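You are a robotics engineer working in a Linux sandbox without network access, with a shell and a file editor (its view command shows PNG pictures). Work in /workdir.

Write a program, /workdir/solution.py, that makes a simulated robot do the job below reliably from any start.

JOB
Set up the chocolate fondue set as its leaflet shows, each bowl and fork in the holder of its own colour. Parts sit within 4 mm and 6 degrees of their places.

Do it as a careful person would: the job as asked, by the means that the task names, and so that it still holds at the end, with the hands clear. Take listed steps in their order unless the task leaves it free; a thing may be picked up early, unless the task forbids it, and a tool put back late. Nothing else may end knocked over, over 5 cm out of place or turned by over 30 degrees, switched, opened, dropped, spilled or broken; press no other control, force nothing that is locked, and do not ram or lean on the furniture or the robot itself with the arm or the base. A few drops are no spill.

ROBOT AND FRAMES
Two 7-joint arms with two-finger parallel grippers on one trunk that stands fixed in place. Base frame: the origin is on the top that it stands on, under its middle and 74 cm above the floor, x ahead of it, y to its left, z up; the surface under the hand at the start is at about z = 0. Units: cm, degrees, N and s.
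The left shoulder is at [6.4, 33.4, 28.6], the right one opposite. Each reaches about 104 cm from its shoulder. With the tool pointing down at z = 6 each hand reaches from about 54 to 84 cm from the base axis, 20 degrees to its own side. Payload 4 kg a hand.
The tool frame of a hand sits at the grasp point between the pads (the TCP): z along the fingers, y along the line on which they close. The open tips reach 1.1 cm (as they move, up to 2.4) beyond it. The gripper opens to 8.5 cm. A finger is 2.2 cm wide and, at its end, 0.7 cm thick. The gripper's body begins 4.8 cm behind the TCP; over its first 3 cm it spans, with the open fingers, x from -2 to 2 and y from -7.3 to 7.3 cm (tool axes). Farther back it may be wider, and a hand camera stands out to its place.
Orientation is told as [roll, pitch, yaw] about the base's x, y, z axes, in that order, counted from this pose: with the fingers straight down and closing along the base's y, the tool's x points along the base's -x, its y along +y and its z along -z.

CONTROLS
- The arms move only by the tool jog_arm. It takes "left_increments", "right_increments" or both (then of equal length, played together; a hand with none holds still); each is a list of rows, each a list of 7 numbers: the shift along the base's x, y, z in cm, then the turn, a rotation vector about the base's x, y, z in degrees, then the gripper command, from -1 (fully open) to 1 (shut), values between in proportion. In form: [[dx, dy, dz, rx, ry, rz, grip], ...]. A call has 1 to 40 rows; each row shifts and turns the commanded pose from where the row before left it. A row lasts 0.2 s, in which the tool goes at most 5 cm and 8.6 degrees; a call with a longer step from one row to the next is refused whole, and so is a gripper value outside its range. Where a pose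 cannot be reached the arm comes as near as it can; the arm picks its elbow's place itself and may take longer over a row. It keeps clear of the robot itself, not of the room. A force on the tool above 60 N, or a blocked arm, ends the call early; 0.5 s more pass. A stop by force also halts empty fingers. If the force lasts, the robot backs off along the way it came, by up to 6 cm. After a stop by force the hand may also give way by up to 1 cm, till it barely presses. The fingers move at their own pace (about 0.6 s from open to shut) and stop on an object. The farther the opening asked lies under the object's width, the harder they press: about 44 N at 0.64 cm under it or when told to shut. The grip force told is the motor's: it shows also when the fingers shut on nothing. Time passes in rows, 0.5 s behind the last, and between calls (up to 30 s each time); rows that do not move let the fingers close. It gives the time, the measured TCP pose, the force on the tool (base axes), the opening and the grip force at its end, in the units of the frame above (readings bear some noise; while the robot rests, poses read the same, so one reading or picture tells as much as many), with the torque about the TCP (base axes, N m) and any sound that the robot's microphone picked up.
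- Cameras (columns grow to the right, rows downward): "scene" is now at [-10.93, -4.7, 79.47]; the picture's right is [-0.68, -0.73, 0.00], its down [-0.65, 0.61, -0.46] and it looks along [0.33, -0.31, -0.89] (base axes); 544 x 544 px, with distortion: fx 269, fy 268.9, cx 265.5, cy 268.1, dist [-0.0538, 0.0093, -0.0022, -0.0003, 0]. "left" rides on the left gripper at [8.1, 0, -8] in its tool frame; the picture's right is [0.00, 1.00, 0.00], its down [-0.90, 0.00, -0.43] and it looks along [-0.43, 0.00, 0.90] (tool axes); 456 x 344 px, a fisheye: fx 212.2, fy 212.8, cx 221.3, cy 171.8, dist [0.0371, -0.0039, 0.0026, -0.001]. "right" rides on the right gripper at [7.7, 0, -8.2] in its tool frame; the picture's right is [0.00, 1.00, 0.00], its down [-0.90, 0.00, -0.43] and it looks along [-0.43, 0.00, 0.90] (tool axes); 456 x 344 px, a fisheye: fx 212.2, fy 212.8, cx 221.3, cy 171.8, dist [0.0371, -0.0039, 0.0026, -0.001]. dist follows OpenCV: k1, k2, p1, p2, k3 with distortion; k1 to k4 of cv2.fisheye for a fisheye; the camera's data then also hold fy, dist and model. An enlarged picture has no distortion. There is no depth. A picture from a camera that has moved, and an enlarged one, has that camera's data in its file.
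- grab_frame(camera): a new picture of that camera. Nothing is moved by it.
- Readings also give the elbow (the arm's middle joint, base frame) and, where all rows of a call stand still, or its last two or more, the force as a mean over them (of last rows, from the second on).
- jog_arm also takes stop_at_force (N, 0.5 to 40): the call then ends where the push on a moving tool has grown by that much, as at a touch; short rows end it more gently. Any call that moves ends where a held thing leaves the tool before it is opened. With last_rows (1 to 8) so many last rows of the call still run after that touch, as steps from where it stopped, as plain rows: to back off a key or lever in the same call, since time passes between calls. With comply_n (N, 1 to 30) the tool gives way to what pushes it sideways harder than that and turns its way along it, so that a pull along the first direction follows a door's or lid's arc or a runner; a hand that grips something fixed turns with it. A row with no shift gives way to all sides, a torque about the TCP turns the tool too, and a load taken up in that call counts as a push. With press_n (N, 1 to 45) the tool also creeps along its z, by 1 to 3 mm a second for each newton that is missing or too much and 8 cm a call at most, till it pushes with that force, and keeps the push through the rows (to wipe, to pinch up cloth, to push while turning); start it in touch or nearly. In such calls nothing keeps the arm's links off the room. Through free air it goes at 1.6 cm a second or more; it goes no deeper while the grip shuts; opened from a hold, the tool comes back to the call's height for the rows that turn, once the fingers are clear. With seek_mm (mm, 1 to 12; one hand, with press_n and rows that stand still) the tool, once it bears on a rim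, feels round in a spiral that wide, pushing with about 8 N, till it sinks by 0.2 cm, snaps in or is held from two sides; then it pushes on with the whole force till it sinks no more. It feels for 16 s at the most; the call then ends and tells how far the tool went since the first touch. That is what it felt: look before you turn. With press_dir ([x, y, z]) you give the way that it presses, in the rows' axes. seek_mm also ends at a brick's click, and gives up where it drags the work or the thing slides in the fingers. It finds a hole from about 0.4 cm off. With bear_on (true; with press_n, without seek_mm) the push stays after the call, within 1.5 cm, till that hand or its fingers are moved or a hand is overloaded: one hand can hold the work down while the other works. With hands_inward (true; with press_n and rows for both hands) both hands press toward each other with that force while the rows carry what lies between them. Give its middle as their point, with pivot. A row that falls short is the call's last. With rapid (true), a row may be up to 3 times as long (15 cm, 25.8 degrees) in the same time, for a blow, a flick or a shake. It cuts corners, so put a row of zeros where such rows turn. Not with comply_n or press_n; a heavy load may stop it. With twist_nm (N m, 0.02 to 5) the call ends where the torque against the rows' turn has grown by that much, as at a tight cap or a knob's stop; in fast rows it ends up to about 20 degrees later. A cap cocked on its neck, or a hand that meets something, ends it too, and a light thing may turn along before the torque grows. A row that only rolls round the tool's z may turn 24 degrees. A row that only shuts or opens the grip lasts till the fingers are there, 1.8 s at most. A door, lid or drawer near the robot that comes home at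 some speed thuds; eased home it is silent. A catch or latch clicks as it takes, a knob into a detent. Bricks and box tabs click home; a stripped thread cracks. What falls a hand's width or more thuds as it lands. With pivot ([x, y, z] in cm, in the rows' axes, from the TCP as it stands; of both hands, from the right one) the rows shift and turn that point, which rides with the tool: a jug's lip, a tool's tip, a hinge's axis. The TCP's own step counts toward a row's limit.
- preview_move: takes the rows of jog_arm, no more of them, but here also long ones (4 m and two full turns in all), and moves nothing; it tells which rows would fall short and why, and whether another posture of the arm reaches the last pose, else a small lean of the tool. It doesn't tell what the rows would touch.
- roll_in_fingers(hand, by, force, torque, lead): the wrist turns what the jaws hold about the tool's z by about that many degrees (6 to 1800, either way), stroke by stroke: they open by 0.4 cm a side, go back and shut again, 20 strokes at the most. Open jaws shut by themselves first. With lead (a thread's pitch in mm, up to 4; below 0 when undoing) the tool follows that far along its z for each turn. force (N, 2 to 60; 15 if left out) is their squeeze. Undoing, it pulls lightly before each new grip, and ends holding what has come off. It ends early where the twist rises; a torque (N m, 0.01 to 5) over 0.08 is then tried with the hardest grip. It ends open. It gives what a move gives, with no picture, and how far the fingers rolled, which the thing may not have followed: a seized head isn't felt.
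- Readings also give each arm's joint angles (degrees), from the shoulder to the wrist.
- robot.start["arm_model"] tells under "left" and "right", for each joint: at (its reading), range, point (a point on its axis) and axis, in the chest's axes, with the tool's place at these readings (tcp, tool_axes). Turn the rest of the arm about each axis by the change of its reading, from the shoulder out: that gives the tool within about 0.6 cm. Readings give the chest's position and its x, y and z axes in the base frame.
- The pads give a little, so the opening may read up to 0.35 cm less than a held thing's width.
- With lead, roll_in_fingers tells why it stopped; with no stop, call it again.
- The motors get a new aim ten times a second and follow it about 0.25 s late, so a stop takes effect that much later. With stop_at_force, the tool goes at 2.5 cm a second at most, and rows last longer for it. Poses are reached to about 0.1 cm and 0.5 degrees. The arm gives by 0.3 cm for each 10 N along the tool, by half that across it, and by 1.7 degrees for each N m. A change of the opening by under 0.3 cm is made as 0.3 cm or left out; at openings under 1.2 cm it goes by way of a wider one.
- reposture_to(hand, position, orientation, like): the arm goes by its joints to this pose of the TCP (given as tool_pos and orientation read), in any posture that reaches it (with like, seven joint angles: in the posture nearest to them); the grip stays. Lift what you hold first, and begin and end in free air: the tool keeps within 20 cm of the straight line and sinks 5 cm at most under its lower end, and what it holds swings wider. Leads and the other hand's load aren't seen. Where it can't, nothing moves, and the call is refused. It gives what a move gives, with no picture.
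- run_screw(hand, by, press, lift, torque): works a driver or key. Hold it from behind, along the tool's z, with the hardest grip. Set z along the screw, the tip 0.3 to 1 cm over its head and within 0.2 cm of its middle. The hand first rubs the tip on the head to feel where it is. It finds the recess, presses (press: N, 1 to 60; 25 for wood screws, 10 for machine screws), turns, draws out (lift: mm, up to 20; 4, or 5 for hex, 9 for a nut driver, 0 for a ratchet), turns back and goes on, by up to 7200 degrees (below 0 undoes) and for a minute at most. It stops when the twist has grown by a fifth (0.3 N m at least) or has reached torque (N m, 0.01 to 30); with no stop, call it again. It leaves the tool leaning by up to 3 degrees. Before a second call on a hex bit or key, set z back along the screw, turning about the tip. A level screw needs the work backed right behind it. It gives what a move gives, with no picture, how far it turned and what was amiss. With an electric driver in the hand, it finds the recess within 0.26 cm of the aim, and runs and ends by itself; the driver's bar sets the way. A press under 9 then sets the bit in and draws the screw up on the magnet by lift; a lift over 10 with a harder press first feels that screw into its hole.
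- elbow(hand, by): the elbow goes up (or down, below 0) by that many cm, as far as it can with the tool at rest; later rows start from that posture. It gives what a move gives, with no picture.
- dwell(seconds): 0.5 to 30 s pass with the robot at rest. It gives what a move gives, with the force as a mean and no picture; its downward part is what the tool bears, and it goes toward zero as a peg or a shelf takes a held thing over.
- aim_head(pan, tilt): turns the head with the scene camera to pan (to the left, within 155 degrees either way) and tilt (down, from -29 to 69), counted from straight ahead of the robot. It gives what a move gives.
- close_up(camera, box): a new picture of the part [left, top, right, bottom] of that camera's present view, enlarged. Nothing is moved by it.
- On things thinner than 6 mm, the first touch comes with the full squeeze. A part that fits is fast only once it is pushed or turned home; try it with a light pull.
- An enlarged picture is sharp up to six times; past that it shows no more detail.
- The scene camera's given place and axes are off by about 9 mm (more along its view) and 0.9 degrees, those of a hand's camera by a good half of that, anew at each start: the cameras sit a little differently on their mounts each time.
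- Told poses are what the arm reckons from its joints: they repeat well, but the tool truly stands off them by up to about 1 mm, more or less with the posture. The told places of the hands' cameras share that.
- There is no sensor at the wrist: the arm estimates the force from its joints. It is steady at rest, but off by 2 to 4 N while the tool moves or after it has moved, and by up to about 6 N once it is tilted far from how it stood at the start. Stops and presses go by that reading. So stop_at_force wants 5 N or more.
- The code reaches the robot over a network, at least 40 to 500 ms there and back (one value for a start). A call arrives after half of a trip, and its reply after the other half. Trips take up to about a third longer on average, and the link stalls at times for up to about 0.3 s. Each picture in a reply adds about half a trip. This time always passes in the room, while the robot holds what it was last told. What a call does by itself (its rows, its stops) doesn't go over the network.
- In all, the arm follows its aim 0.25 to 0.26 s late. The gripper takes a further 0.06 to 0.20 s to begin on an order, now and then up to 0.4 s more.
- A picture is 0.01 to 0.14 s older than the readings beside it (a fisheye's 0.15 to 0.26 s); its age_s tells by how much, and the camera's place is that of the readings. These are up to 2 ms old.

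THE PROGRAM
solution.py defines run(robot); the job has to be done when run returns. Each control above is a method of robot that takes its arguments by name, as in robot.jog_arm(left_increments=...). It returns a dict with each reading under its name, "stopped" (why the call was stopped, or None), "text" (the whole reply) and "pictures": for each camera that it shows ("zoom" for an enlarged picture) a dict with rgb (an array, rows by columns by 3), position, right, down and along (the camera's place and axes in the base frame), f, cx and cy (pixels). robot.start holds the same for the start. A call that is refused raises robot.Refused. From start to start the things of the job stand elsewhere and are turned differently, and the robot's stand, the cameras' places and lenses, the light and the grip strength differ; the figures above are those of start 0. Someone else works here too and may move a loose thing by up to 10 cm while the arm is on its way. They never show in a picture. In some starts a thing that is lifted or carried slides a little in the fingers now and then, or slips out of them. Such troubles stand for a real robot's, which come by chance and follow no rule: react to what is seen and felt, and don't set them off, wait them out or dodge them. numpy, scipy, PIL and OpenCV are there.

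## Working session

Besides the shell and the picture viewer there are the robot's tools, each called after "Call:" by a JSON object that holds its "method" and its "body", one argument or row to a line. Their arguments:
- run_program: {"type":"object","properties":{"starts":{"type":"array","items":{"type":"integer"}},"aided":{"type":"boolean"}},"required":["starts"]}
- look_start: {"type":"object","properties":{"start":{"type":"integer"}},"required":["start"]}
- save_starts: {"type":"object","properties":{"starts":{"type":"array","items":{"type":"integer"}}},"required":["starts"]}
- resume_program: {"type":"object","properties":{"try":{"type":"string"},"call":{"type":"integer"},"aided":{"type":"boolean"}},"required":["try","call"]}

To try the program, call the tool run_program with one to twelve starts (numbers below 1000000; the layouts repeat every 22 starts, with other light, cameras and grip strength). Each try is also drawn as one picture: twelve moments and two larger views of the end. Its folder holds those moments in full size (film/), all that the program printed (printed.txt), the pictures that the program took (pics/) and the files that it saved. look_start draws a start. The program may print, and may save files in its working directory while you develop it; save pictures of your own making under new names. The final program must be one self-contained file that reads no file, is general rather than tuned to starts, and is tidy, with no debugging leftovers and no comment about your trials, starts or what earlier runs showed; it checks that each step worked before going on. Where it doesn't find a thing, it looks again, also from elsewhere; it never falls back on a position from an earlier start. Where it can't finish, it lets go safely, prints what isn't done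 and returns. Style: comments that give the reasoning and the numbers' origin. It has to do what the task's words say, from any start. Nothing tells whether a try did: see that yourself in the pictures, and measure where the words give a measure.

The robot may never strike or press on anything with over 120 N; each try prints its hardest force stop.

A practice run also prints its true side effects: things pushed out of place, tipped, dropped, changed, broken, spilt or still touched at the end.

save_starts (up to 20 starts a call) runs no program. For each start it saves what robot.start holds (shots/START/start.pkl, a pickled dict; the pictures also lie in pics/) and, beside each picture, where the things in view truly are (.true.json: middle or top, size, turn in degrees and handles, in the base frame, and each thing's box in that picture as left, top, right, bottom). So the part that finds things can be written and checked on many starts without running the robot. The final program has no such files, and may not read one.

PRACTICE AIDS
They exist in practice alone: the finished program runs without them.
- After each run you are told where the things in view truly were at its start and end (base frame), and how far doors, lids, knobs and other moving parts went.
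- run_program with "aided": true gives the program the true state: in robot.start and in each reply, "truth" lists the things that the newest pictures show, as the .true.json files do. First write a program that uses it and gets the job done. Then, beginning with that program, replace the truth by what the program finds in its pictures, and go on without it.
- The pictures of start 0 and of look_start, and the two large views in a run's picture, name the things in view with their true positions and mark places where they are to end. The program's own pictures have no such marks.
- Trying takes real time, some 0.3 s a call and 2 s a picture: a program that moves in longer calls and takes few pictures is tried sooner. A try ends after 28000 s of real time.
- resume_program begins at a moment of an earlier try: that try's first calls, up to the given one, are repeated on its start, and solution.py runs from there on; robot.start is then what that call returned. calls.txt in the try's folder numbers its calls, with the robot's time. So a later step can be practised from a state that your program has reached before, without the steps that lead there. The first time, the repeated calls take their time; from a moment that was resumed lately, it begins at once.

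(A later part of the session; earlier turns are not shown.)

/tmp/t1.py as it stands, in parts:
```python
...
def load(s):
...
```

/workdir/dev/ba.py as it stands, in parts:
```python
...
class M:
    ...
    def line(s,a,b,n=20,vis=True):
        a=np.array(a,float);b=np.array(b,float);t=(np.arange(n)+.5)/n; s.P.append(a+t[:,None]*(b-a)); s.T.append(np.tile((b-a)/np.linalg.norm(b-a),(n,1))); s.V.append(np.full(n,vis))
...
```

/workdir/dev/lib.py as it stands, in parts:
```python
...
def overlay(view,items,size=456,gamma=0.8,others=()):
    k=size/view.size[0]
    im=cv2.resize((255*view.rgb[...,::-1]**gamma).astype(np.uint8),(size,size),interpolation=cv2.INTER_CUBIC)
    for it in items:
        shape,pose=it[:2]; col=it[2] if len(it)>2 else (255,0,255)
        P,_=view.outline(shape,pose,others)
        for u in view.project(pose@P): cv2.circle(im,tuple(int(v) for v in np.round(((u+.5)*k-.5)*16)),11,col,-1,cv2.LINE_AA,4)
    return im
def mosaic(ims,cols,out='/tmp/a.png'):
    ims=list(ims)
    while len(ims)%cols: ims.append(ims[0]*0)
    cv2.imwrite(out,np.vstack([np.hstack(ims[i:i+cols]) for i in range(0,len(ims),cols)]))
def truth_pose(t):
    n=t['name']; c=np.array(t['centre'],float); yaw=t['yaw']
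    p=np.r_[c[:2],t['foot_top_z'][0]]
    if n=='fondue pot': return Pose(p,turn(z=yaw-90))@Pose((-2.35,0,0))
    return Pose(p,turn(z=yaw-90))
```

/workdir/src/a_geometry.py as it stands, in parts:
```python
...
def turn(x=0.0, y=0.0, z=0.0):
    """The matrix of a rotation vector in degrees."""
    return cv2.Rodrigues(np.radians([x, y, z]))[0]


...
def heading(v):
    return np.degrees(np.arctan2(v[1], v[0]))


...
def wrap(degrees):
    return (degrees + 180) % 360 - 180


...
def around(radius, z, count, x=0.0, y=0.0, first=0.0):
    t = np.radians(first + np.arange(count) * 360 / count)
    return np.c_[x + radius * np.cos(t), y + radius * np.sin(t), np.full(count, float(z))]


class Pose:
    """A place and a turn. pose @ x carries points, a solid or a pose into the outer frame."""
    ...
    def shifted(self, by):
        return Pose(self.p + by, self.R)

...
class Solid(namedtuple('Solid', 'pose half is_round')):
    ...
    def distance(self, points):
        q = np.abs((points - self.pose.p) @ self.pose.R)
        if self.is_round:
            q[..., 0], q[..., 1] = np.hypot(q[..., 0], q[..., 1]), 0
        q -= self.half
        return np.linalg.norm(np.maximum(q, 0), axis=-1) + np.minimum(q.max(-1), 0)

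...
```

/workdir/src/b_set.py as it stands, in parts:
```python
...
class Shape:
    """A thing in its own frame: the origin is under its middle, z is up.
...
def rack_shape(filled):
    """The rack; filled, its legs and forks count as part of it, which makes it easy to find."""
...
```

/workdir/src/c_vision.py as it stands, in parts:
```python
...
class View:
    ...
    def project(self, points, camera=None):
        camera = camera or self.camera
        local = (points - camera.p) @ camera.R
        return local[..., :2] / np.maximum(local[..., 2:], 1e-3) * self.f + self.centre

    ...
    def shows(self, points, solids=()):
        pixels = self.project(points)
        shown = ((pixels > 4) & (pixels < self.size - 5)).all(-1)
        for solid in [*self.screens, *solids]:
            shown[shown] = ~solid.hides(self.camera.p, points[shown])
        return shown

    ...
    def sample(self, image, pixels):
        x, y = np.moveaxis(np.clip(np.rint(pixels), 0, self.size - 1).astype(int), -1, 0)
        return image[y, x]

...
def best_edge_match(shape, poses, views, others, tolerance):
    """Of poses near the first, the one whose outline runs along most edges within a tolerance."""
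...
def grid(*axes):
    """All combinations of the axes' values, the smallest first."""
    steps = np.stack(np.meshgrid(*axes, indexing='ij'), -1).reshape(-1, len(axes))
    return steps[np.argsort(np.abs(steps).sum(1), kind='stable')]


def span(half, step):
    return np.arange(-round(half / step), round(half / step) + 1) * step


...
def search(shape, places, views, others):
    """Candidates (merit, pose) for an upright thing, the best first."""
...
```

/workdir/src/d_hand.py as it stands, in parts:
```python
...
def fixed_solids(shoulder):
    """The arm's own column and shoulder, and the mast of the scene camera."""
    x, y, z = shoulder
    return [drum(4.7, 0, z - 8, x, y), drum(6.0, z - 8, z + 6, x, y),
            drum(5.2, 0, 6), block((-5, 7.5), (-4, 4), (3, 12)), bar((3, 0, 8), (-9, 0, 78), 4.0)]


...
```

View /tmp/a.png

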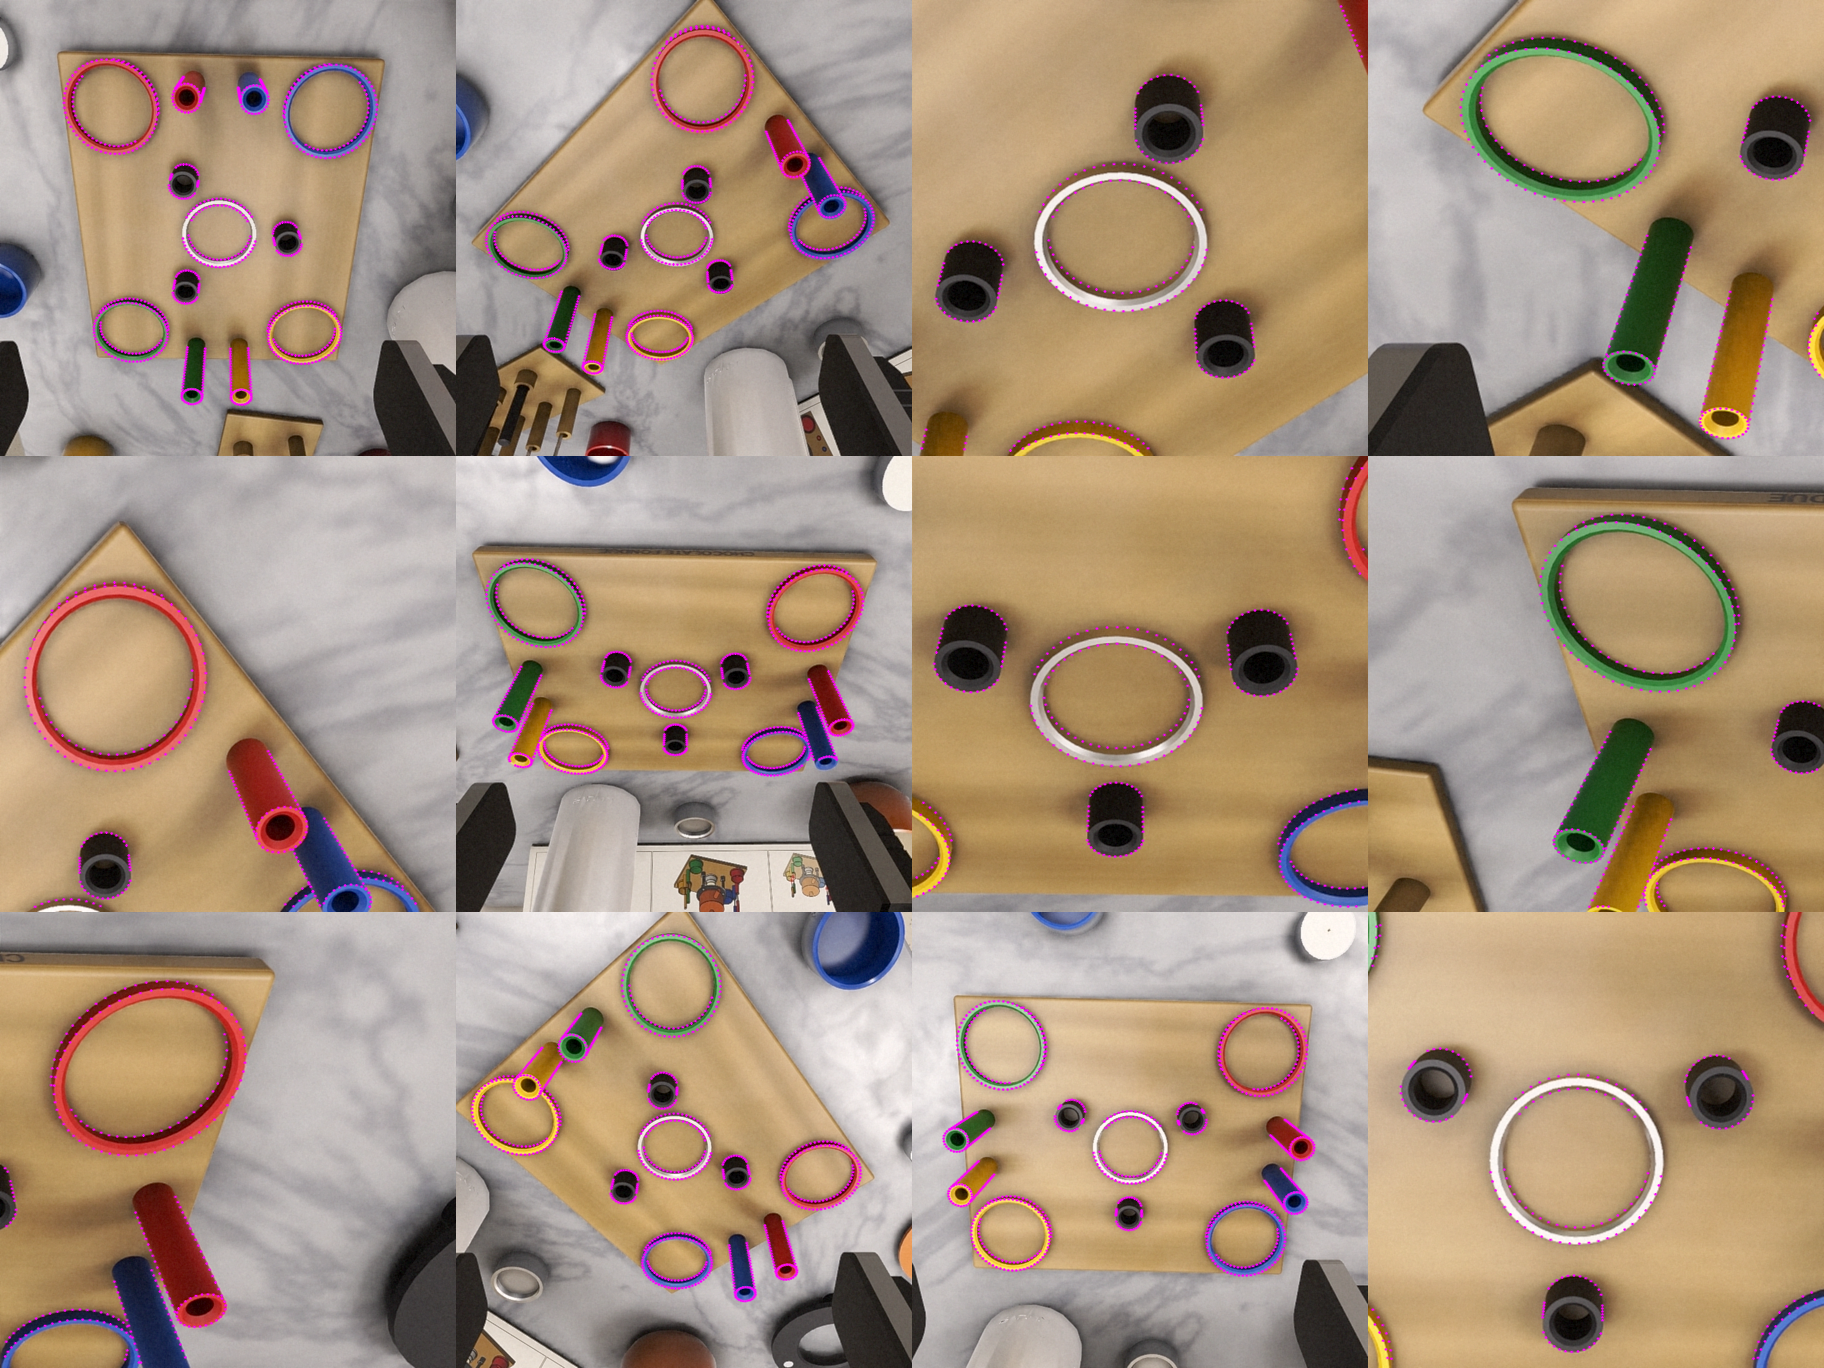

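```bash
cd /workdir; cat > /tmp/t4.py <<'E'
import sys;sys.path.insert(0,'/workdir/dev');sys.path.insert(0,'/tmp')
from lib import *
from t1 import load
items=[('rack',rack_shape(True)),('pot ring',RING),('fondue pot',POT),('fondue pot lid',LID)]+[(c+' dip bowl',BOWLS[c]) for c in BOWLS]+[('burner cup',CUP),('tea light',TEA_LIGHT)]
for s in map(int,sys.argv[1:]):
    o,views,T,mount,white=load(s)
    tb=truth_pose([t for t in T if t['name']=='fondue board'][0])
    b,e=fit(BOARD,tb,views,[],(.05,.05,.01,.01,.01,.3),reaches=(12,10,8,6,4,3,2),mount_spread=(.7,.7,.7,.7,.7,.7))
    others=[b@x for x in BOARD.solids]; got=[(BOARD,b)]
    allp=grid(np.arange(-8,50,.4),np.arange(-92,14,.4),[0])
    print('== start',s,round(e,2))
    for n,sh in items:
        t0=time.time()
        places=allp
        for x in others+fixed_solids((6,-33,28.6)): places=places[x.distance(places+0.5*UP)>1.0]
        c=search(sh,places,views,others)
        tt=[t for t in T if t['name']==n]
        if n=='rack':
            L=[t for t in T if t['name']=='stand leg']; tp=Pose(np.r_[np.mean([t['centre'][:2] for t in L],0),0],turn(z=L[0]['yaw']-90))
        else: tp=truth_pose(tt[0]) if tt else Pose()
        good=[(m,p) for m,p in c if np.linalg.norm(p.p-tp.p)<1]; bad=[(m,p) for m,p in c if np.linalg.norm(p.p-tp.p)>=1]
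        print('%-16s'%n,'good %.2f'%good[0][0] if good else 'MISSING',(good[0][1].p-tp.p,round(wrap(heading(good[0][1].R[:,0])-heading(tp.R[:,0]))%(sh.symmetry or 1),1)) if good else tp.p,'| bad',[(round(float(m),2),p.p[:2].round()) for m,p in bad[:2]],'%.1fs'%(time.time()-t0))
        if c: others+=[c[0][1]@x for x in sh.solids]; got.append((sh,c[0][1]))
    mosaic([overlay(v,got,640) for v in views],3)
E
python3 /tmp/t4.py 2 4 5 7 11 14 15 16 17 0 | sed 's/array//g; s/np.float64//g'
```

```text
== start 2 0.81
rack             good 0.62 (([0.1 , 0.08, 0.05]), (0.4)) | bad [(0.1, ([17.,  4.])), (0.02, ([ 25., -38.]))] 3.6s
pot ring         good 0.67 (([ 0.19,  0.04, -0.17]), (0.4)) | bad [(0.14, ([ 23., -79.]))] 1.6s
fondue pot       good 0.57 (([0.22, 0.12, 0.01]), (1.5)) | bad [(0.28, ([20., -1.])), (0.17, ([20., -1.]))] 1.7s
fondue pot lid   good 0.83 (([ 0.27,  0.16, -0.03]), (0.0)) | bad [] 1.3s
blue dip bowl    good 0.70 (([-0.02,  0.15,  0.12]), (0.6)) | bad [(0.34, ([ 28., -33.])), (0.31, ([ 27., -32.]))] 1.6s
red dip bowl     good 0.61 (([ 0.02, -0.01,  0.01]), (0.2)) | bad [] 1.5s
yellow dip bowl  good 0.33 (([-0.17,  0.14,  0.11]), (0.4)) | bad [] 1.5s
green dip bowl   good 0.67 (([-0.18,  0.28,  0.07]), (0.6)) | bad [(0.11, ([18., 11.])), (0.09, ([ 40., -28.]))] 1.5s
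burner cup       good 0.85 (([ 0.28,  0.23, -0.06]), (1.0)) | bad [(0.52, ([ 13., -63.])), (0.25, ([ 16., -43.]))] 2.0s
tea light        good 0.90 (([ 0.13, -0.  ,  0.09]), (0.0)) | bad [(0.39, ([ -1., -53.])), (0.24, ([35., -5.]))] 1.6s
== start 4 0.81
rack             good 0.67 (([0.1 , 0.02, 0.02]), (359.5)) | bad [(0.17, ([21., -6.])), (0.17, ([21., -4.]))] 3.1s
pot ring         good 0.57 (([0.11, 0.03, 0.1 ]), (0.1)) | bad [] 1.6s
fondue pot       good 0.45 (([0.06, 0.18, 0.07]), (0.4)) | bad [(0.1, ([ 39., -51.])), (0.08, ([ 40., -51.]))] 1.8s
fondue pot lid   good 0.69 (([0.09, 0.03, 0.12]), (0.2)) | bad [(0.19, ([ -7., -13.]))] 1.4s
blue dip bowl    good 0.74 (([-0.1 ,  0.1 , -0.05]), (0.6)) | bad [(0.27, ([ 40., -38.])), (0.26, ([  8., -21.]))] 1.7s
red dip bowl     good 0.53 (([-0.02, -0.07,  0.03]), (0.8)) | bad [(0.08, ([33.,  3.]))] 1.4s
yellow dip bowl  good 0.25 (([ 0.09,  0.08, -0.  ]), (0.3)) | bad [] 1.4s
green dip bowl   good 0.58 (([-0.01,  0.02,  0.03]), (0.3)) | bad [(0.11, ([36., -6.]))] 1.4s
burner cup       good 0.31 (([ 0.11, -0.05,  0.04]), (0.0)) | bad [(0.46, ([ -4., -24.])), (0.34, ([ 26., -50.]))] 1.9s
tea light        good 0.69 (([0.07, 0.04, 0.11]), (0.0)) | bad [(0.29, ([10., -2.])), (0.29, ([ 17., -68.]))] 1.6s
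== start 5 0.76
rack             good 0.59 (([0.16, 0.05, 0.02]), (359.0)) | bad [(0.15, ([19., -2.])), (0.1, ([12., -6.]))] 3.1s
pot ring         good 0.28 (([ 0.09, -0.01,  0.09]), (108.7)) | bad [(0.12, ([ 23., -59.]))] 1.6s
fondue pot       good 0.36 (([0.04, 0.18, 0.05]), (359.2)) | bad [(0.11, ([ 40., -59.])), (0.1, ([ 42., -59.]))] 1.8s
fondue pot lid   good 0.70 (([-0.03,  0.07,  0.16]), (1.0)) | bad [] 1.4s
blue dip bowl    good 0.57 (([ 0.1 ,  0.02, -0.06]), (0.2)) | bad [(0.22, ([31., -1.])), (0.21, ([ 32., -50.]))] 1.7s
red dip bowl     good 0.49 (([ 0.02,  0.03, -0.02]), (0.5)) | bad [(0.13, ([ 34., -11.])), (0.12, ([33., -8.]))] 1.5s
yellow dip bowl  good 0.28 (([ 0.08,  0.04, -0.09]), (0.9)) | bad [(0.08, ([ 41., -27.]))] 1.5s
green dip bowl   good 0.42 (([-0.07, -0.07, -0.14]), (0.8)) | bad [(0.18, ([  9., -25.]))] 1.5s
burner cup       good 0.46 (([ 0.09, -0.  ,  0.03]), (0.0)) | bad [(0.48, ([ 24., -49.])), (0.42, ([ -4., -25.]))] 2.0s
tea light        MISSING [ 23.5 -48.9   0. ] | bad [(0.39, ([ -4., -26.])), (0.33, ([ 32., -50.]))] 1.6s
== start 7 0.84
rack             good 0.64 (([-0.03,  0.07,  0.03]), (0.1)) | bad [(0.07, ([ 27., -21.])), (0.05, ([17.,  7.]))] 3.5s
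pot ring         good 0.66 (([0.21, 0.18, 0.12]), (0.2)) | bad [(0.12, ([ 25., -75.]))] 1.6s
fondue pot       good 0.67 (([0.18, 0.12, 0.04]), (0.4)) | bad [(0.25, ([20.,  4.])), (0.23, ([23.,  6.]))] 1.7s
fondue pot lid   good 0.69 (([0.23, 0.29, 0.13]), (0.2)) | bad [(0.16, ([ 41., -80.]))] 1.4s
blue dip bowl    good 0.73 (([-0.14,  0.2 ,  0.04]), (1.0)) | bad [] 1.5s
red dip bowl     good 0.62 (([0.04, 0.19, 0.05]), (0.7)) | bad [(0.09, ([ 42., -42.]))] 1.5s
yellow dip bowl  good 0.37 (([-0.14,  0.12,  0.06]), (1.0)) | bad [(0.12, ([ 41., -10.]))] 1.5s
green dip bowl   good 0.62 (([-0.01,  0.21,  0.03]), (0.7)) | bad [(0.09, ([ 40., -26.])), (0.08, ([ 41., -31.]))] 1.5s
burner cup       good 0.85 (([0.09, 0.05, 0.03]), (0.0)) | bad [(0.63, ([ 41., -68.])), (0.47, ([ 41., -67.]))] 1.9s
tea light        good 0.91 (([0.15, 0.22, 0.15]), (0.0)) | bad [(0.29, ([ 17., -83.])), (0.28, ([ 16., -82.]))] 1.5s
== start 11 0.88
rack             good 0.72 (([-0.08,  0.1 ,  0.04]), (0.1)) | bad [(0.24, ([ 19., -16.])), (0.09, ([ 5., -9.]))] 3.3s
pot ring         good 0.69 (([0.04, 0.05, 0.1 ]), (119.9)) | bad [(0.15, ([ 24., -70.])), (0.14, ([ 24., -71.]))] 1.5s
fondue pot       good 0.76 (([0.14, 0.07, 0.09]), (0.6)) | bad [(0.35, ([20.,  9.])), (0.35, ([20.,  9.]))] 1.7s
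fondue pot lid   good 0.72 (([0.  , 0.1 , 0.15]), (0.9)) | bad [] 1.4s
blue dip bowl    good 0.73 (([-0.22,  0.1 ,  0.1 ]), (0.5)) | bad [(0.18, ([27., -5.])), (0.12, ([24., -8.]))] 1.5s
red dip bowl     good 0.61 (([-0.2 , -0.03,  0.02]), (0.8)) | bad [] 1.5s
yellow dip bowl  good 0.31 (([-0.36,  0.14, -0.03]), (0.6)) | bad [(0.15, ([ 34., -23.])), (0.15, ([ 34., -24.]))] 1.5s
green dip bowl   good 0.68 (([-0.13,  0.14,  0.02]), (0.7)) | bad [(0.15, ([ 32., -12.])), (0.14, ([ 33., -14.]))] 1.5s
burner cup       good 0.73 (([ 0.02,  0.04, -0.  ]), (1.0)) | bad [(0.62, ([ 33., -58.])), (0.39, ([ 13., -39.]))] 1.9s
tea light        good 0.92 (([0.02, 0.13, 0.1 ]), (0.0)) | bad [(0.33, ([ 24., -54.])), (0.32, ([ 33., -53.]))] 1.6s
== start 14 0.87
rack             good 0.74 (([0.14, 0.02, 0.06]), (0.3)) | bad [(0.12, ([18., 10.])), (0.08, ([ 0., -4.]))] 3.4s
pot ring         good 0.66 (([0.04, 0.16, 0.09]), (0.4)) | bad [(0.22, ([ 28., -68.])), (0.15, ([ 30., -67.]))] 1.6s
fondue pot       good 0.60 (([0.06, 0.18, 0.04]), (0.2)) | bad [(0.32, ([21.,  4.])), (0.31, ([21.,  3.]))] 1.7s
fondue pot lid   good 0.59 (([0.  , 0.13, 0.13]), (0.6)) | bad [(0.25, ([17.,  6.])), (0.21, ([21.,  8.]))] 1.3s
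blue dip bowl    good 0.84 (([0.03, 0.11, 0.05]), (0.5)) | bad [(0.24, ([ 38., -17.])), (0.16, ([ 38., -18.]))] 1.6s
red dip bowl     good 0.55 (([0.36, 0.15, 0.11]), (0.9)) | bad [(0.26, ([ -0., -19.]))] 1.4s
yellow dip bowl  good 0.32 (([ 0.06, -0.22, -0.01]), (0.3)) | bad [(0.18, ([ 44., -44.])), (0.07, ([ 44., -41.]))] 1.4s
green dip bowl   good 0.73 (([0.01, 0.08, 0.05]), (0.9)) | bad [(0.15, ([ 37., -29.])), (0.13, ([ 37., -26.]))] 1.5s
burner cup       good 0.73 (([ 0.07,  0.09, -0.  ]), (1.0)) | bad [(0.55, ([ 41., -52.])), (0.49, ([ -2., -44.]))] 1.9s
tea light        good 0.93 (([0.06, 0.12, 0.11]), (0.0)) | bad [(0.49, ([ -3., -44.])), (0.33, ([ 45., -50.]))] 1.5s
== start 15 0.88
rack             good 0.77 (([ 0.08, -0.  ,  0.04]), (0.6)) | bad [(0.16, ([ 9., -8.])), (0.12, ([ 13., -11.]))] 3.3s
pot ring         good 0.65 (([ 0.  , -0.06,  0.01]), (120.0)) | bad [(0.19, ([ 25., -69.])), (0.18, ([ 23., -69.]))] 1.6s
fondue pot       good 0.62 (([ 0.01,  0.05, -0.01]), (2.7)) | bad [(0.27, ([21.,  8.])), (0.26, ([20.,  9.]))] 1.7s
fondue pot lid   good 0.66 (([0.04, 0.02, 0.07]), (0.1)) | bad [] 1.4s
blue dip bowl    good 0.77 (([-0.01, -0.02,  0.1 ]), (0.4)) | bad [(0.19, ([23., -5.]))] 1.6s
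red dip bowl     good 0.65 (([0.02, 0.02, 0.06]), (0.0)) | bad [(0.08, ([ 41., -27.]))] 1.4s
yellow dip bowl  good 0.39 (([-0.04, -0.04,  0.04]), (0.2)) | bad [(0.16, ([30., -9.]))] 1.4s
green dip bowl   good 0.68 (([0.03, 0.05, 0.07]), (0.8)) | bad [(0.13, ([ 40., -10.])), (0.11, ([ 39., -10.]))] 1.4s
burner cup       good 0.79 (([0.03, 0.08, 0.  ]), (1.0)) | bad [(0.48, ([ 41., -61.])), (0.44, ([ 41., -61.]))] 1.8s
tea light        good 0.93 (([ 0.06, -0.04,  0.1 ]), (0.0)) | bad [(0.3, ([ 45., -75.])), (0.25, ([ 17., -78.]))] 1.5s
== start 16 0.84
rack             good 0.65 (([-0.08,  0.02,  0.03]), (0.9)) | bad [(0.08, ([ 14., -16.])), (0.06, ([ 9., -8.]))] 3.3s
pot ring         good 0.58 (([-0.12,  0.03, -0.11]), (119.9)) | bad [(0.25, ([ 23., -70.])), (0.15, ([ 24., -70.]))] 1.6s
fondue pot       good 0.57 (([-0.13,  0.07,  0.01]), (4.4)) | bad [(0.25, ([20.,  9.])), (0.24, ([21.,  8.]))] 1.7s
fondue pot lid   good 0.57 (([-0.04,  0.13, -0.19]), (1.0)) | bad [] 1.4s
blue dip bowl    good 0.72 (([-0.26,  0.18,  0.04]), (0.8)) | bad [(0.17, ([37., -7.])), (0.09, ([ 42., -47.]))] 1.7s
red dip bowl     good 0.61 (([-0.19,  0.13,  0.04]), (0.7)) | bad [(0.11, ([ 30., -18.]))] 1.4s
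yellow dip bowl  good 0.22 (([-0.15,  0.16, -0.06]), (0.4)) | bad [(0.08, ([ 43., -19.]))] 1.5s
green dip bowl   good 0.59 (([-0.17,  0.12, -0.04]), (0.5)) | bad [(0.1, ([ 41., -32.]))] 1.5s
burner cup       good 0.75 (([-0.29,  0.01, -0.05]), (0.0)) | bad [(0.43, ([ -4., -23.])), (0.17, ([ 26., -11.]))] 1.9s
tea light        good 0.31 (([-0.05,  0.11,  0.04]), (1.0)) | bad [(0.43, ([ -4., -22.])), (0.19, ([ 18., -77.]))] 1.6s
== start 17 0.84
rack             good 0.62 (([0.01, 0.06, 0.03]), (0.4)) | bad [(0.1, ([ 21., -34.])), (0.1, ([17.,  4.]))] 3.4s
pot ring         good 0.65 (([0.36, 0.12, 0.11]), (0.6)) | bad [(0.18, ([ 22., -78.])), (0.12, ([ 24., -78.]))] 1.6s
fondue pot       good 0.55 (([0.28, 0.05, 0.06]), (4.9)) | bad [(0.2, ([23.,  0.])), (0.19, ([20., -1.]))] 1.7s
fondue pot lid   good 0.78 (([0.41, 0.24, 0.07]), (1.0)) | bad [] 1.4s
blue dip bowl    good 0.66 (([-0.26, -0.04, -0.01]), (0.2)) | bad [(0.12, ([  7., -22.])), (0.11, ([ 42., -63.]))] 1.7s
red dip bowl     good 0.54 (([-0.23,  0.23,  0.05]), (0.7)) | bad [(0.16, ([ 34., -12.])), (0.14, ([ 35., -14.]))] 1.4s
yellow dip bowl  good 0.30 (([-0.08,  0.15,  0.04]), (0.6)) | bad [(0.15, ([ 32., -33.]))] 1.4s
green dip bowl   good 0.55 (([-0.13,  0.26,  0.03]), (0.5)) | bad [(0.13, ([18., 11.])), (0.12, ([ 39., -30.]))] 1.4s
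burner cup       good 0.76 (([-0.1 , -0.05,  0.01]), (1.0)) | bad [(0.47, ([ -2., -49.])), (0.31, ([ 42., -63.]))] 2.0s
tea light        good 0.43 (([0.14, 0.3 , 0.13]), (0.0)) | bad [(0.47, ([ -2., -48.])), (0.28, ([ 22., -88.]))] 1.6s
== start 0 0.79
rack             good 0.53 (([0.15, 0.01, 0.03]), (0.6)) | bad [(0.15, ([ 20., -17.])), (0.1, ([ 20., -15.]))] 3.3s
pot ring         good 0.46 (([0.14, 0.06, 0.02]), (0.3)) | bad [(0.11, ([ 23., -70.]))] 1.5s
fondue pot       good 0.51 (([ 0.05,  0.16, -0.03]), (4.5)) | bad [(0.25, ([20.,  8.])), (0.22, ([25.,  8.]))] 1.7s
fondue pot lid   good 0.75 (([0.09, 0.1 , 0.06]), (0.0)) | bad [] 1.3s
blue dip bowl    good 0.58 (([-0.15,  0.08,  0.01]), (0.9)) | bad [(0.21, ([  4., -17.]))] 1.7s
red dip bowl     good 0.54 (([-0.06,  0.09, -0.03]), (0.1)) | bad [(0.13, ([ 40., -19.])), (0.12, ([ 39., -17.]))] 1.3s
yellow dip bowl  good 0.31 (([-0.01,  0.03, -0.05]), (0.5)) | bad [(0.08, ([ 41., -34.]))] 1.5s
green dip bowl   good 0.52 (([-0.13,  0.08,  0.02]), (0.7)) | bad [(0.11, ([35., -9.])), (0.11, ([ 36., -10.]))] 1.5s
burner cup       good 0.76 (([ 0.  , -0.03,  0.02]), (1.0)) | bad [(0.39, ([ 42., -47.])), (0.39, ([  1., -27.]))] 1.9s
tea light        good 0.73 (([0.11, 0.2 , 0.14]), (0.0)) | bad [(0.28, ([35.,  5.])), (0.27, ([ 16., -77.]))] 1.6s
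```

View /tmp/a.png

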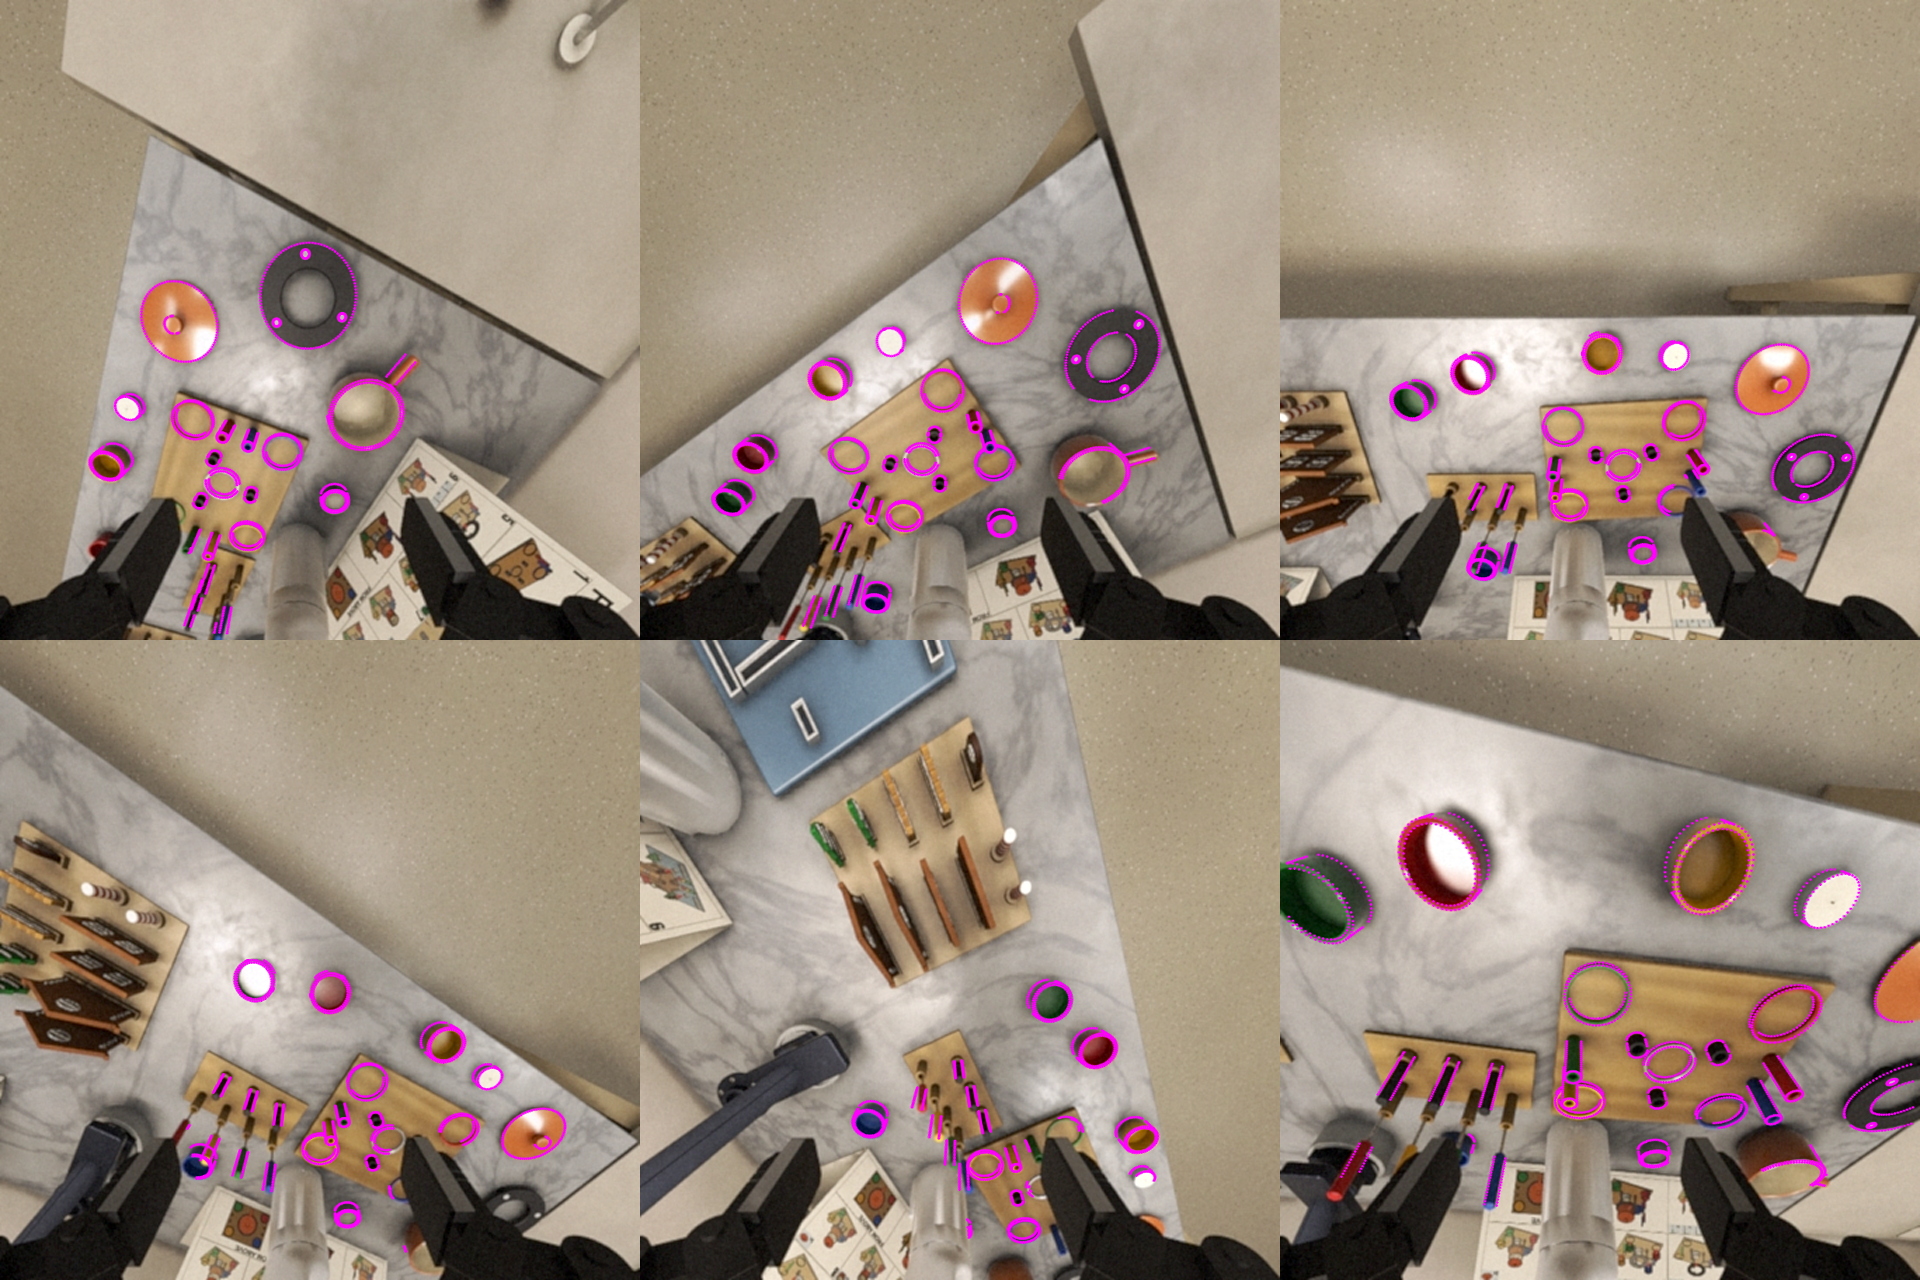

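```bash
cd /workdir; cat > /tmp/t5.py <<'E'
import sys;sys.path.insert(0,'/workdir/dev');sys.path.insert(0,'/tmp')
from lib import *
from t1 import load
ims=[]
for s in (0,2,4,5,7,11,14,15,16,17):
    o,views,T,mount,white=load(s)
    tb=truth_pose([t for t in T if t['name']=='fondue board'][0])
    b,e=fit(BOARD,tb,views,[],(.05,.05,.01,.01,.01,.3),reaches=(12,10,8,6,4,3,2),mount_spread=(.7,.7,.7,.7,.7,.7))
    xs=np.arange(50,-14,-.2); ys=np.arange(20,-95,-.2)
    P=np.stack([*np.meshgrid(xs,ys,indexing='ij'),np.zeros((len(xs),len(ys)))],-1)
    st=[]
    for v in views[:5]:
        im=v.sample(v.rgb,v.project(P)).copy(); im[~v.shows(P)]=np.nan; st.append(im)
    im=np.nan_to_num(np.nanmedian(st,0)); im=(255*im[...,::-1]).astype(np.uint8).copy()
    for x in range(-10,50,10): cv2.line(im,(0,int((50-x)*5)),(12,int((50-x)*5)),(0,0,255)); cv2.putText(im,str(x),(14,int((50-x)*5)+4),0,.4,(0,0,255))
    for y in range(-90,20,10): cv2.line(im,(int((20-y)*5),0),(int((20-y)*5),10),(0,0,255)); cv2.putText(im,str(y),(int((20-y)*5)-10,22),0,.4,(0,0,255))
    cv2.line(im,(0,250),(600,250),(255,0,255)); cv2.putText(im,str(s),(540,60),0,1,(255,0,255),2)
    ims.append(im)
mosaic(ims,3)
E
python3 /tmp/t5.py 2>&1 | grep -v -i -e nan -e warn
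```

```text
(no output)
```

View /tmp/a.png

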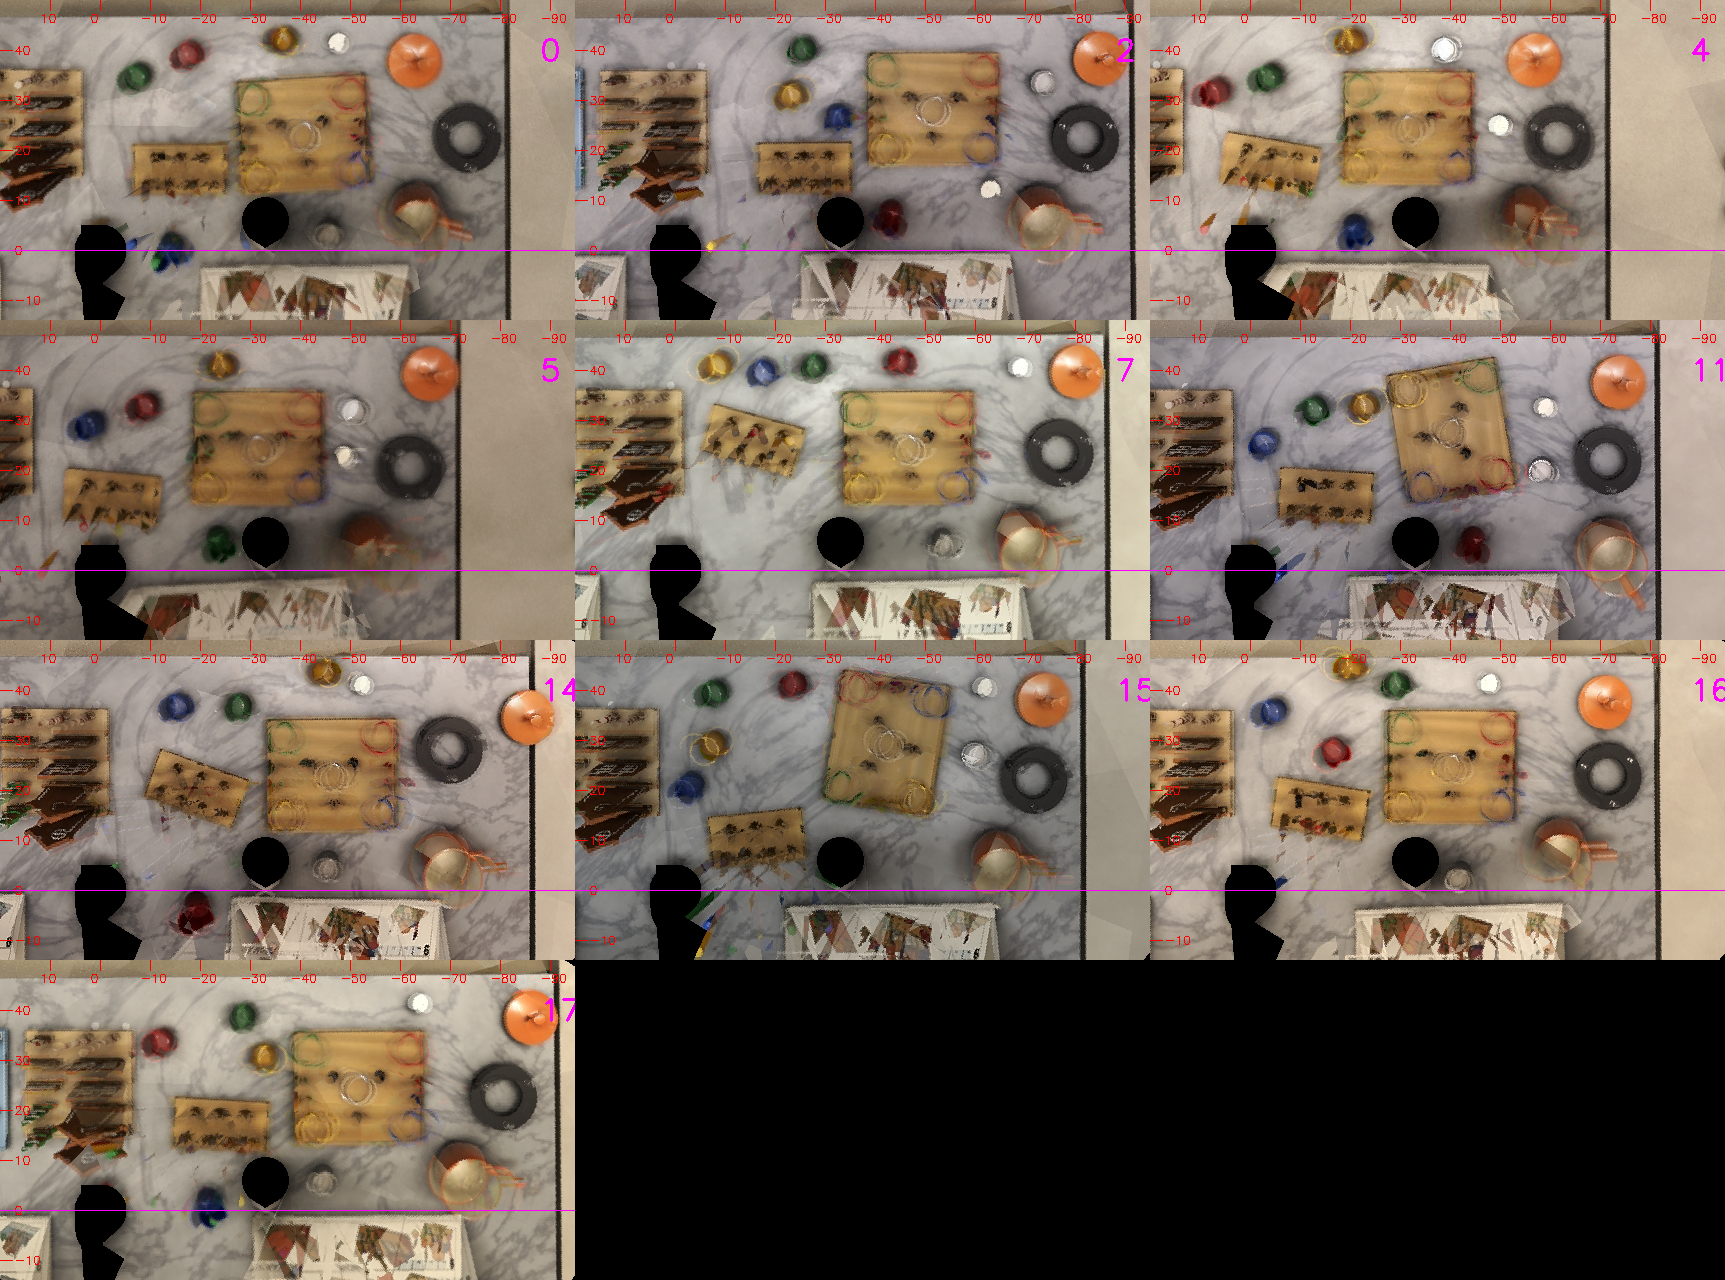

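```bash
cd /workdir; cat > /tmp/t6.py <<'E'
import sys;sys.path.insert(0,'/workdir/dev');sys.path.insert(0,'/tmp')
from lib import *
from t1 import load
D={}
for s in (0,2,4,5,7,11,14,15,16,17):
    o,views,T,mount,white=load(s)
    tb=truth_pose([t for t in T if t['name']=='fondue board'][0])
    b,e=fit(BOARD,tb,views,[],(.05,.05,.01,.01,.01,.3),reaches=(12,10,8,6,4,3,2),mount_spread=(.7,.7,.7,.7,.7,.7))
    D[s]=(views,T,b)
def leaf(w,lean,L=30):
    t=np.array([-np.sin(np.radians(lean)),0,np.cos(np.radians(lean))])*L
    return Shape(rods=[bar((0,-w,0.2),(0,w,0.2),.01),bar((0,-w,0),t+(0,-w,0),.01),bar((0,w,0),t+(0,w,0),.01)])
ims=[]
for s,x,y in ((0,-3,-40.5),(2,-1,-46),(7,-1.3,-48.5),(14,-1.5,-47),(15,-3,-43),(16,-3,-42.5)):
    views=D[s][0]; R=[]
    for w in np.arange(20,22,.25):
        for lean in range(20,44,3):
            sh=leaf(w,lean); p=best_edge_match(sh,[Pose((x,y,0)).shifted(d) for d in grid(span(.9,.3),span(1.5,.3),[0])],views,[],.3)
            p,e=fit(sh,p,views,[],(1,1,.01,.01,.01,2),reaches=(4,2.5)); R.append((e,w,lean,p))
    R.sort(key=lambda r:-r[0]); print(s,[(round(r[0],2),float(r[1]),r[2]) for r in R[:3]],R[0][3].p,heading(R[0][3].R[:,0]))
    ims+=[overlay(v,[(leaf(*R[0][1:3]),R[0][3])]) for v in (views[0],views[4])]
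mosaic(ims,4)
# colours
items=[('pot ring',RING),('fondue pot',POT),('fondue pot lid',LID)]+[(c+' dip bowl',BOWLS[c]) for c in BOWLS]+[('burner cup',CUP),('tea light',TEA_LIGHT)]
from collections import defaultdict
S=defaultdict(list)
for s,(views,T,b) in D.items():
    L=[t for t in T if t['name']=='stand leg']; rk=Pose(np.r_[np.mean([t['centre'][:2] for t in L],0),0],turn(z=L[0]['yaw']-90))
    its=[(n,sh,truth_pose([t for t in T if t['name']==n][0])) for n,sh in items]+[('board',BOARD,b),('rack',rack_shape(True),rk),('wood',Shape(spots=[('w',around(8,1.6,12))]),b),('table',Shape(spots=[('t',grid(np.arange(40,46,2.),np.arange(-60,0,5.),[0]))]),Pose())]
    for n,sh,p in its:
        if sh.circles: p,_=fit(sh,p,views,[],(.2,.2,.02,.01,.01,1),reaches=(3,2))
        for v in views:
            hsv=cv2.cvtColor(v.rgb/v.white,cv2.COLOR_RGB2HSV)
            for c,pts in sh.spots:
                P=p@pts; ok=v.shows(P); S[n,c]+=list(v.sample(hsv,v.project(P))[ok])
for k,a in S.items():
    a=np.array(a); a[:,0]=wrap(a[:,0]-100)+100
    print('%-30s'%str(k),'H',np.percentile(a[:,0],(10,50,90)).round(),'S',np.percentile(a[:,1],(10,50,90)),'V',np.percentile(a[:,2],(3,10,50,90)))
E
python3 /tmp/t6.py | sed 's/np.float64//g'
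```

```text
0 [((0.88), 21.0, 29), ((0.86), 21.0, 26), ((0.83), 20.75, 23)] [ -2.94 -40.8    0.01] 0.4478599806413849
2 [((0.89), 21.0, 26), ((0.87), 20.5, 23), ((0.86), 21.0, 23)] [ -0.55 -45.77   0.01] 0.290065658412932
7 [((0.9), 21.0, 26), ((0.9), 20.5, 26), ((0.89), 21.0, 23)] [ -1.88 -48.09   0.01] 1.3700054884043524
14 [((0.93), 20.5, 26), ((0.93), 21.0, 26), ((0.91), 21.0, 29)] [ -1.53 -46.42   0.01] -0.9061565355218778
15 [((0.91), 20.5, 29), ((0.87), 20.0, 29), ((0.86), 21.0, 29)] [ -2.68 -43.16   0.01] 0.7542439370235396
16 [((0.89), 20.75, 23), ((0.89), 20.5, 26), ((0.88), 20.0, 35)] [ -3.   -41.39   0.01] 1.5621581997637832
('pot ring', 'black')          H [216. 221. 231.] S [0.15 0.2  0.28] V [0.31 0.35 0.89 1.95]
('pot ring', 'pale')           H [216. 219. 222.] S [0.19 0.25 0.29] V [1.52 1.61 1.79 2.04]
('fondue pot', 'orange')       H [10. 20. 28.] S [0.15 0.41 0.61] V [0.78 0.92 1.18 1.59]
('fondue pot lid', 'orange')   H [ 20.  24. 215.] S [0.17 0.58 0.69] V [1.25 1.31 1.44 1.91]
('blue dip bowl', 'blue')      H [226. 228. 230.] S [0.54 0.68 0.85] V [0.42 0.63 0.99 1.33]
('red dip bowl', 'red')        H [-18.  -5.   0.] S [0.32 0.57 0.83] V [0.38 0.51 0.86 1.16]
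('yellow dip bowl', 'yellow')  H [43. 48. 55.] S [0.31 0.52 0.84] V [0.68 0.88 1.37 1.62]
('green dip bowl', 'green')    H [125. 140. 167.] S [0.3  0.46 0.7 ] V [0.23 0.38 0.68 0.98]
('burner cup', 'plain')        H [211. 219. 227.] S [0.05 0.15 0.32] V [0.36 0.61 1.04 2.3 ]
('tea light', 'cream')         H [207. 213. 219.] S [0.13 0.23 0.31] V [1.84 1.91 2.15 2.35]
('board', 'blue')              H [227. 232. 244.] S [0.4  0.63 0.83] V [0.27 0.38 0.74 1.15]
('board', 'red')               H [-1.  4. 11.] S [0.48 0.72 0.94] V [0.39 0.49 0.9  1.2 ]
('board', 'yellow')            H [39. 47. 53.] S [0.43 0.69 1.  ] V [0.47 0.6  1.06 1.56]
('board', 'green')             H [ 87. 112. 132.] S [0.3  0.53 0.78] V [0.19 0.27 0.64 1.01]
('rack', 'black')              H [ -9.  34. 228.] S [0.09 0.27 0.91] V [0.06 0.08 0.1  0.31]
('rack', 'blue')               H [224. 227. 229.] S [0.39 0.78 0.86] V [0.37 0.46 0.6  1.33]
('rack', 'red')                H [-12.   0.   7.] S [0.32 0.76 0.88] V [0.47 0.5  0.62 1.29]
('rack', 'yellow')             H [35. 39. 57.] S [0.4  0.83 0.94] V [0.61 0.69 0.86 1.43]
('rack', 'green')              H [115. 127. 186.] S [0.24 0.62 0.73] V [0.26 0.29 0.35 0.95]
('wood', 'w')                  H [37. 41. 45.] S [0.23 0.36 0.46] V [0.86 0.98 1.15 1.3 ]
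('table', 't')                 H [ 44. 219. 222.] S [0.19 0.25 0.42] V [0.37 0.78 1.53 1.93]
```

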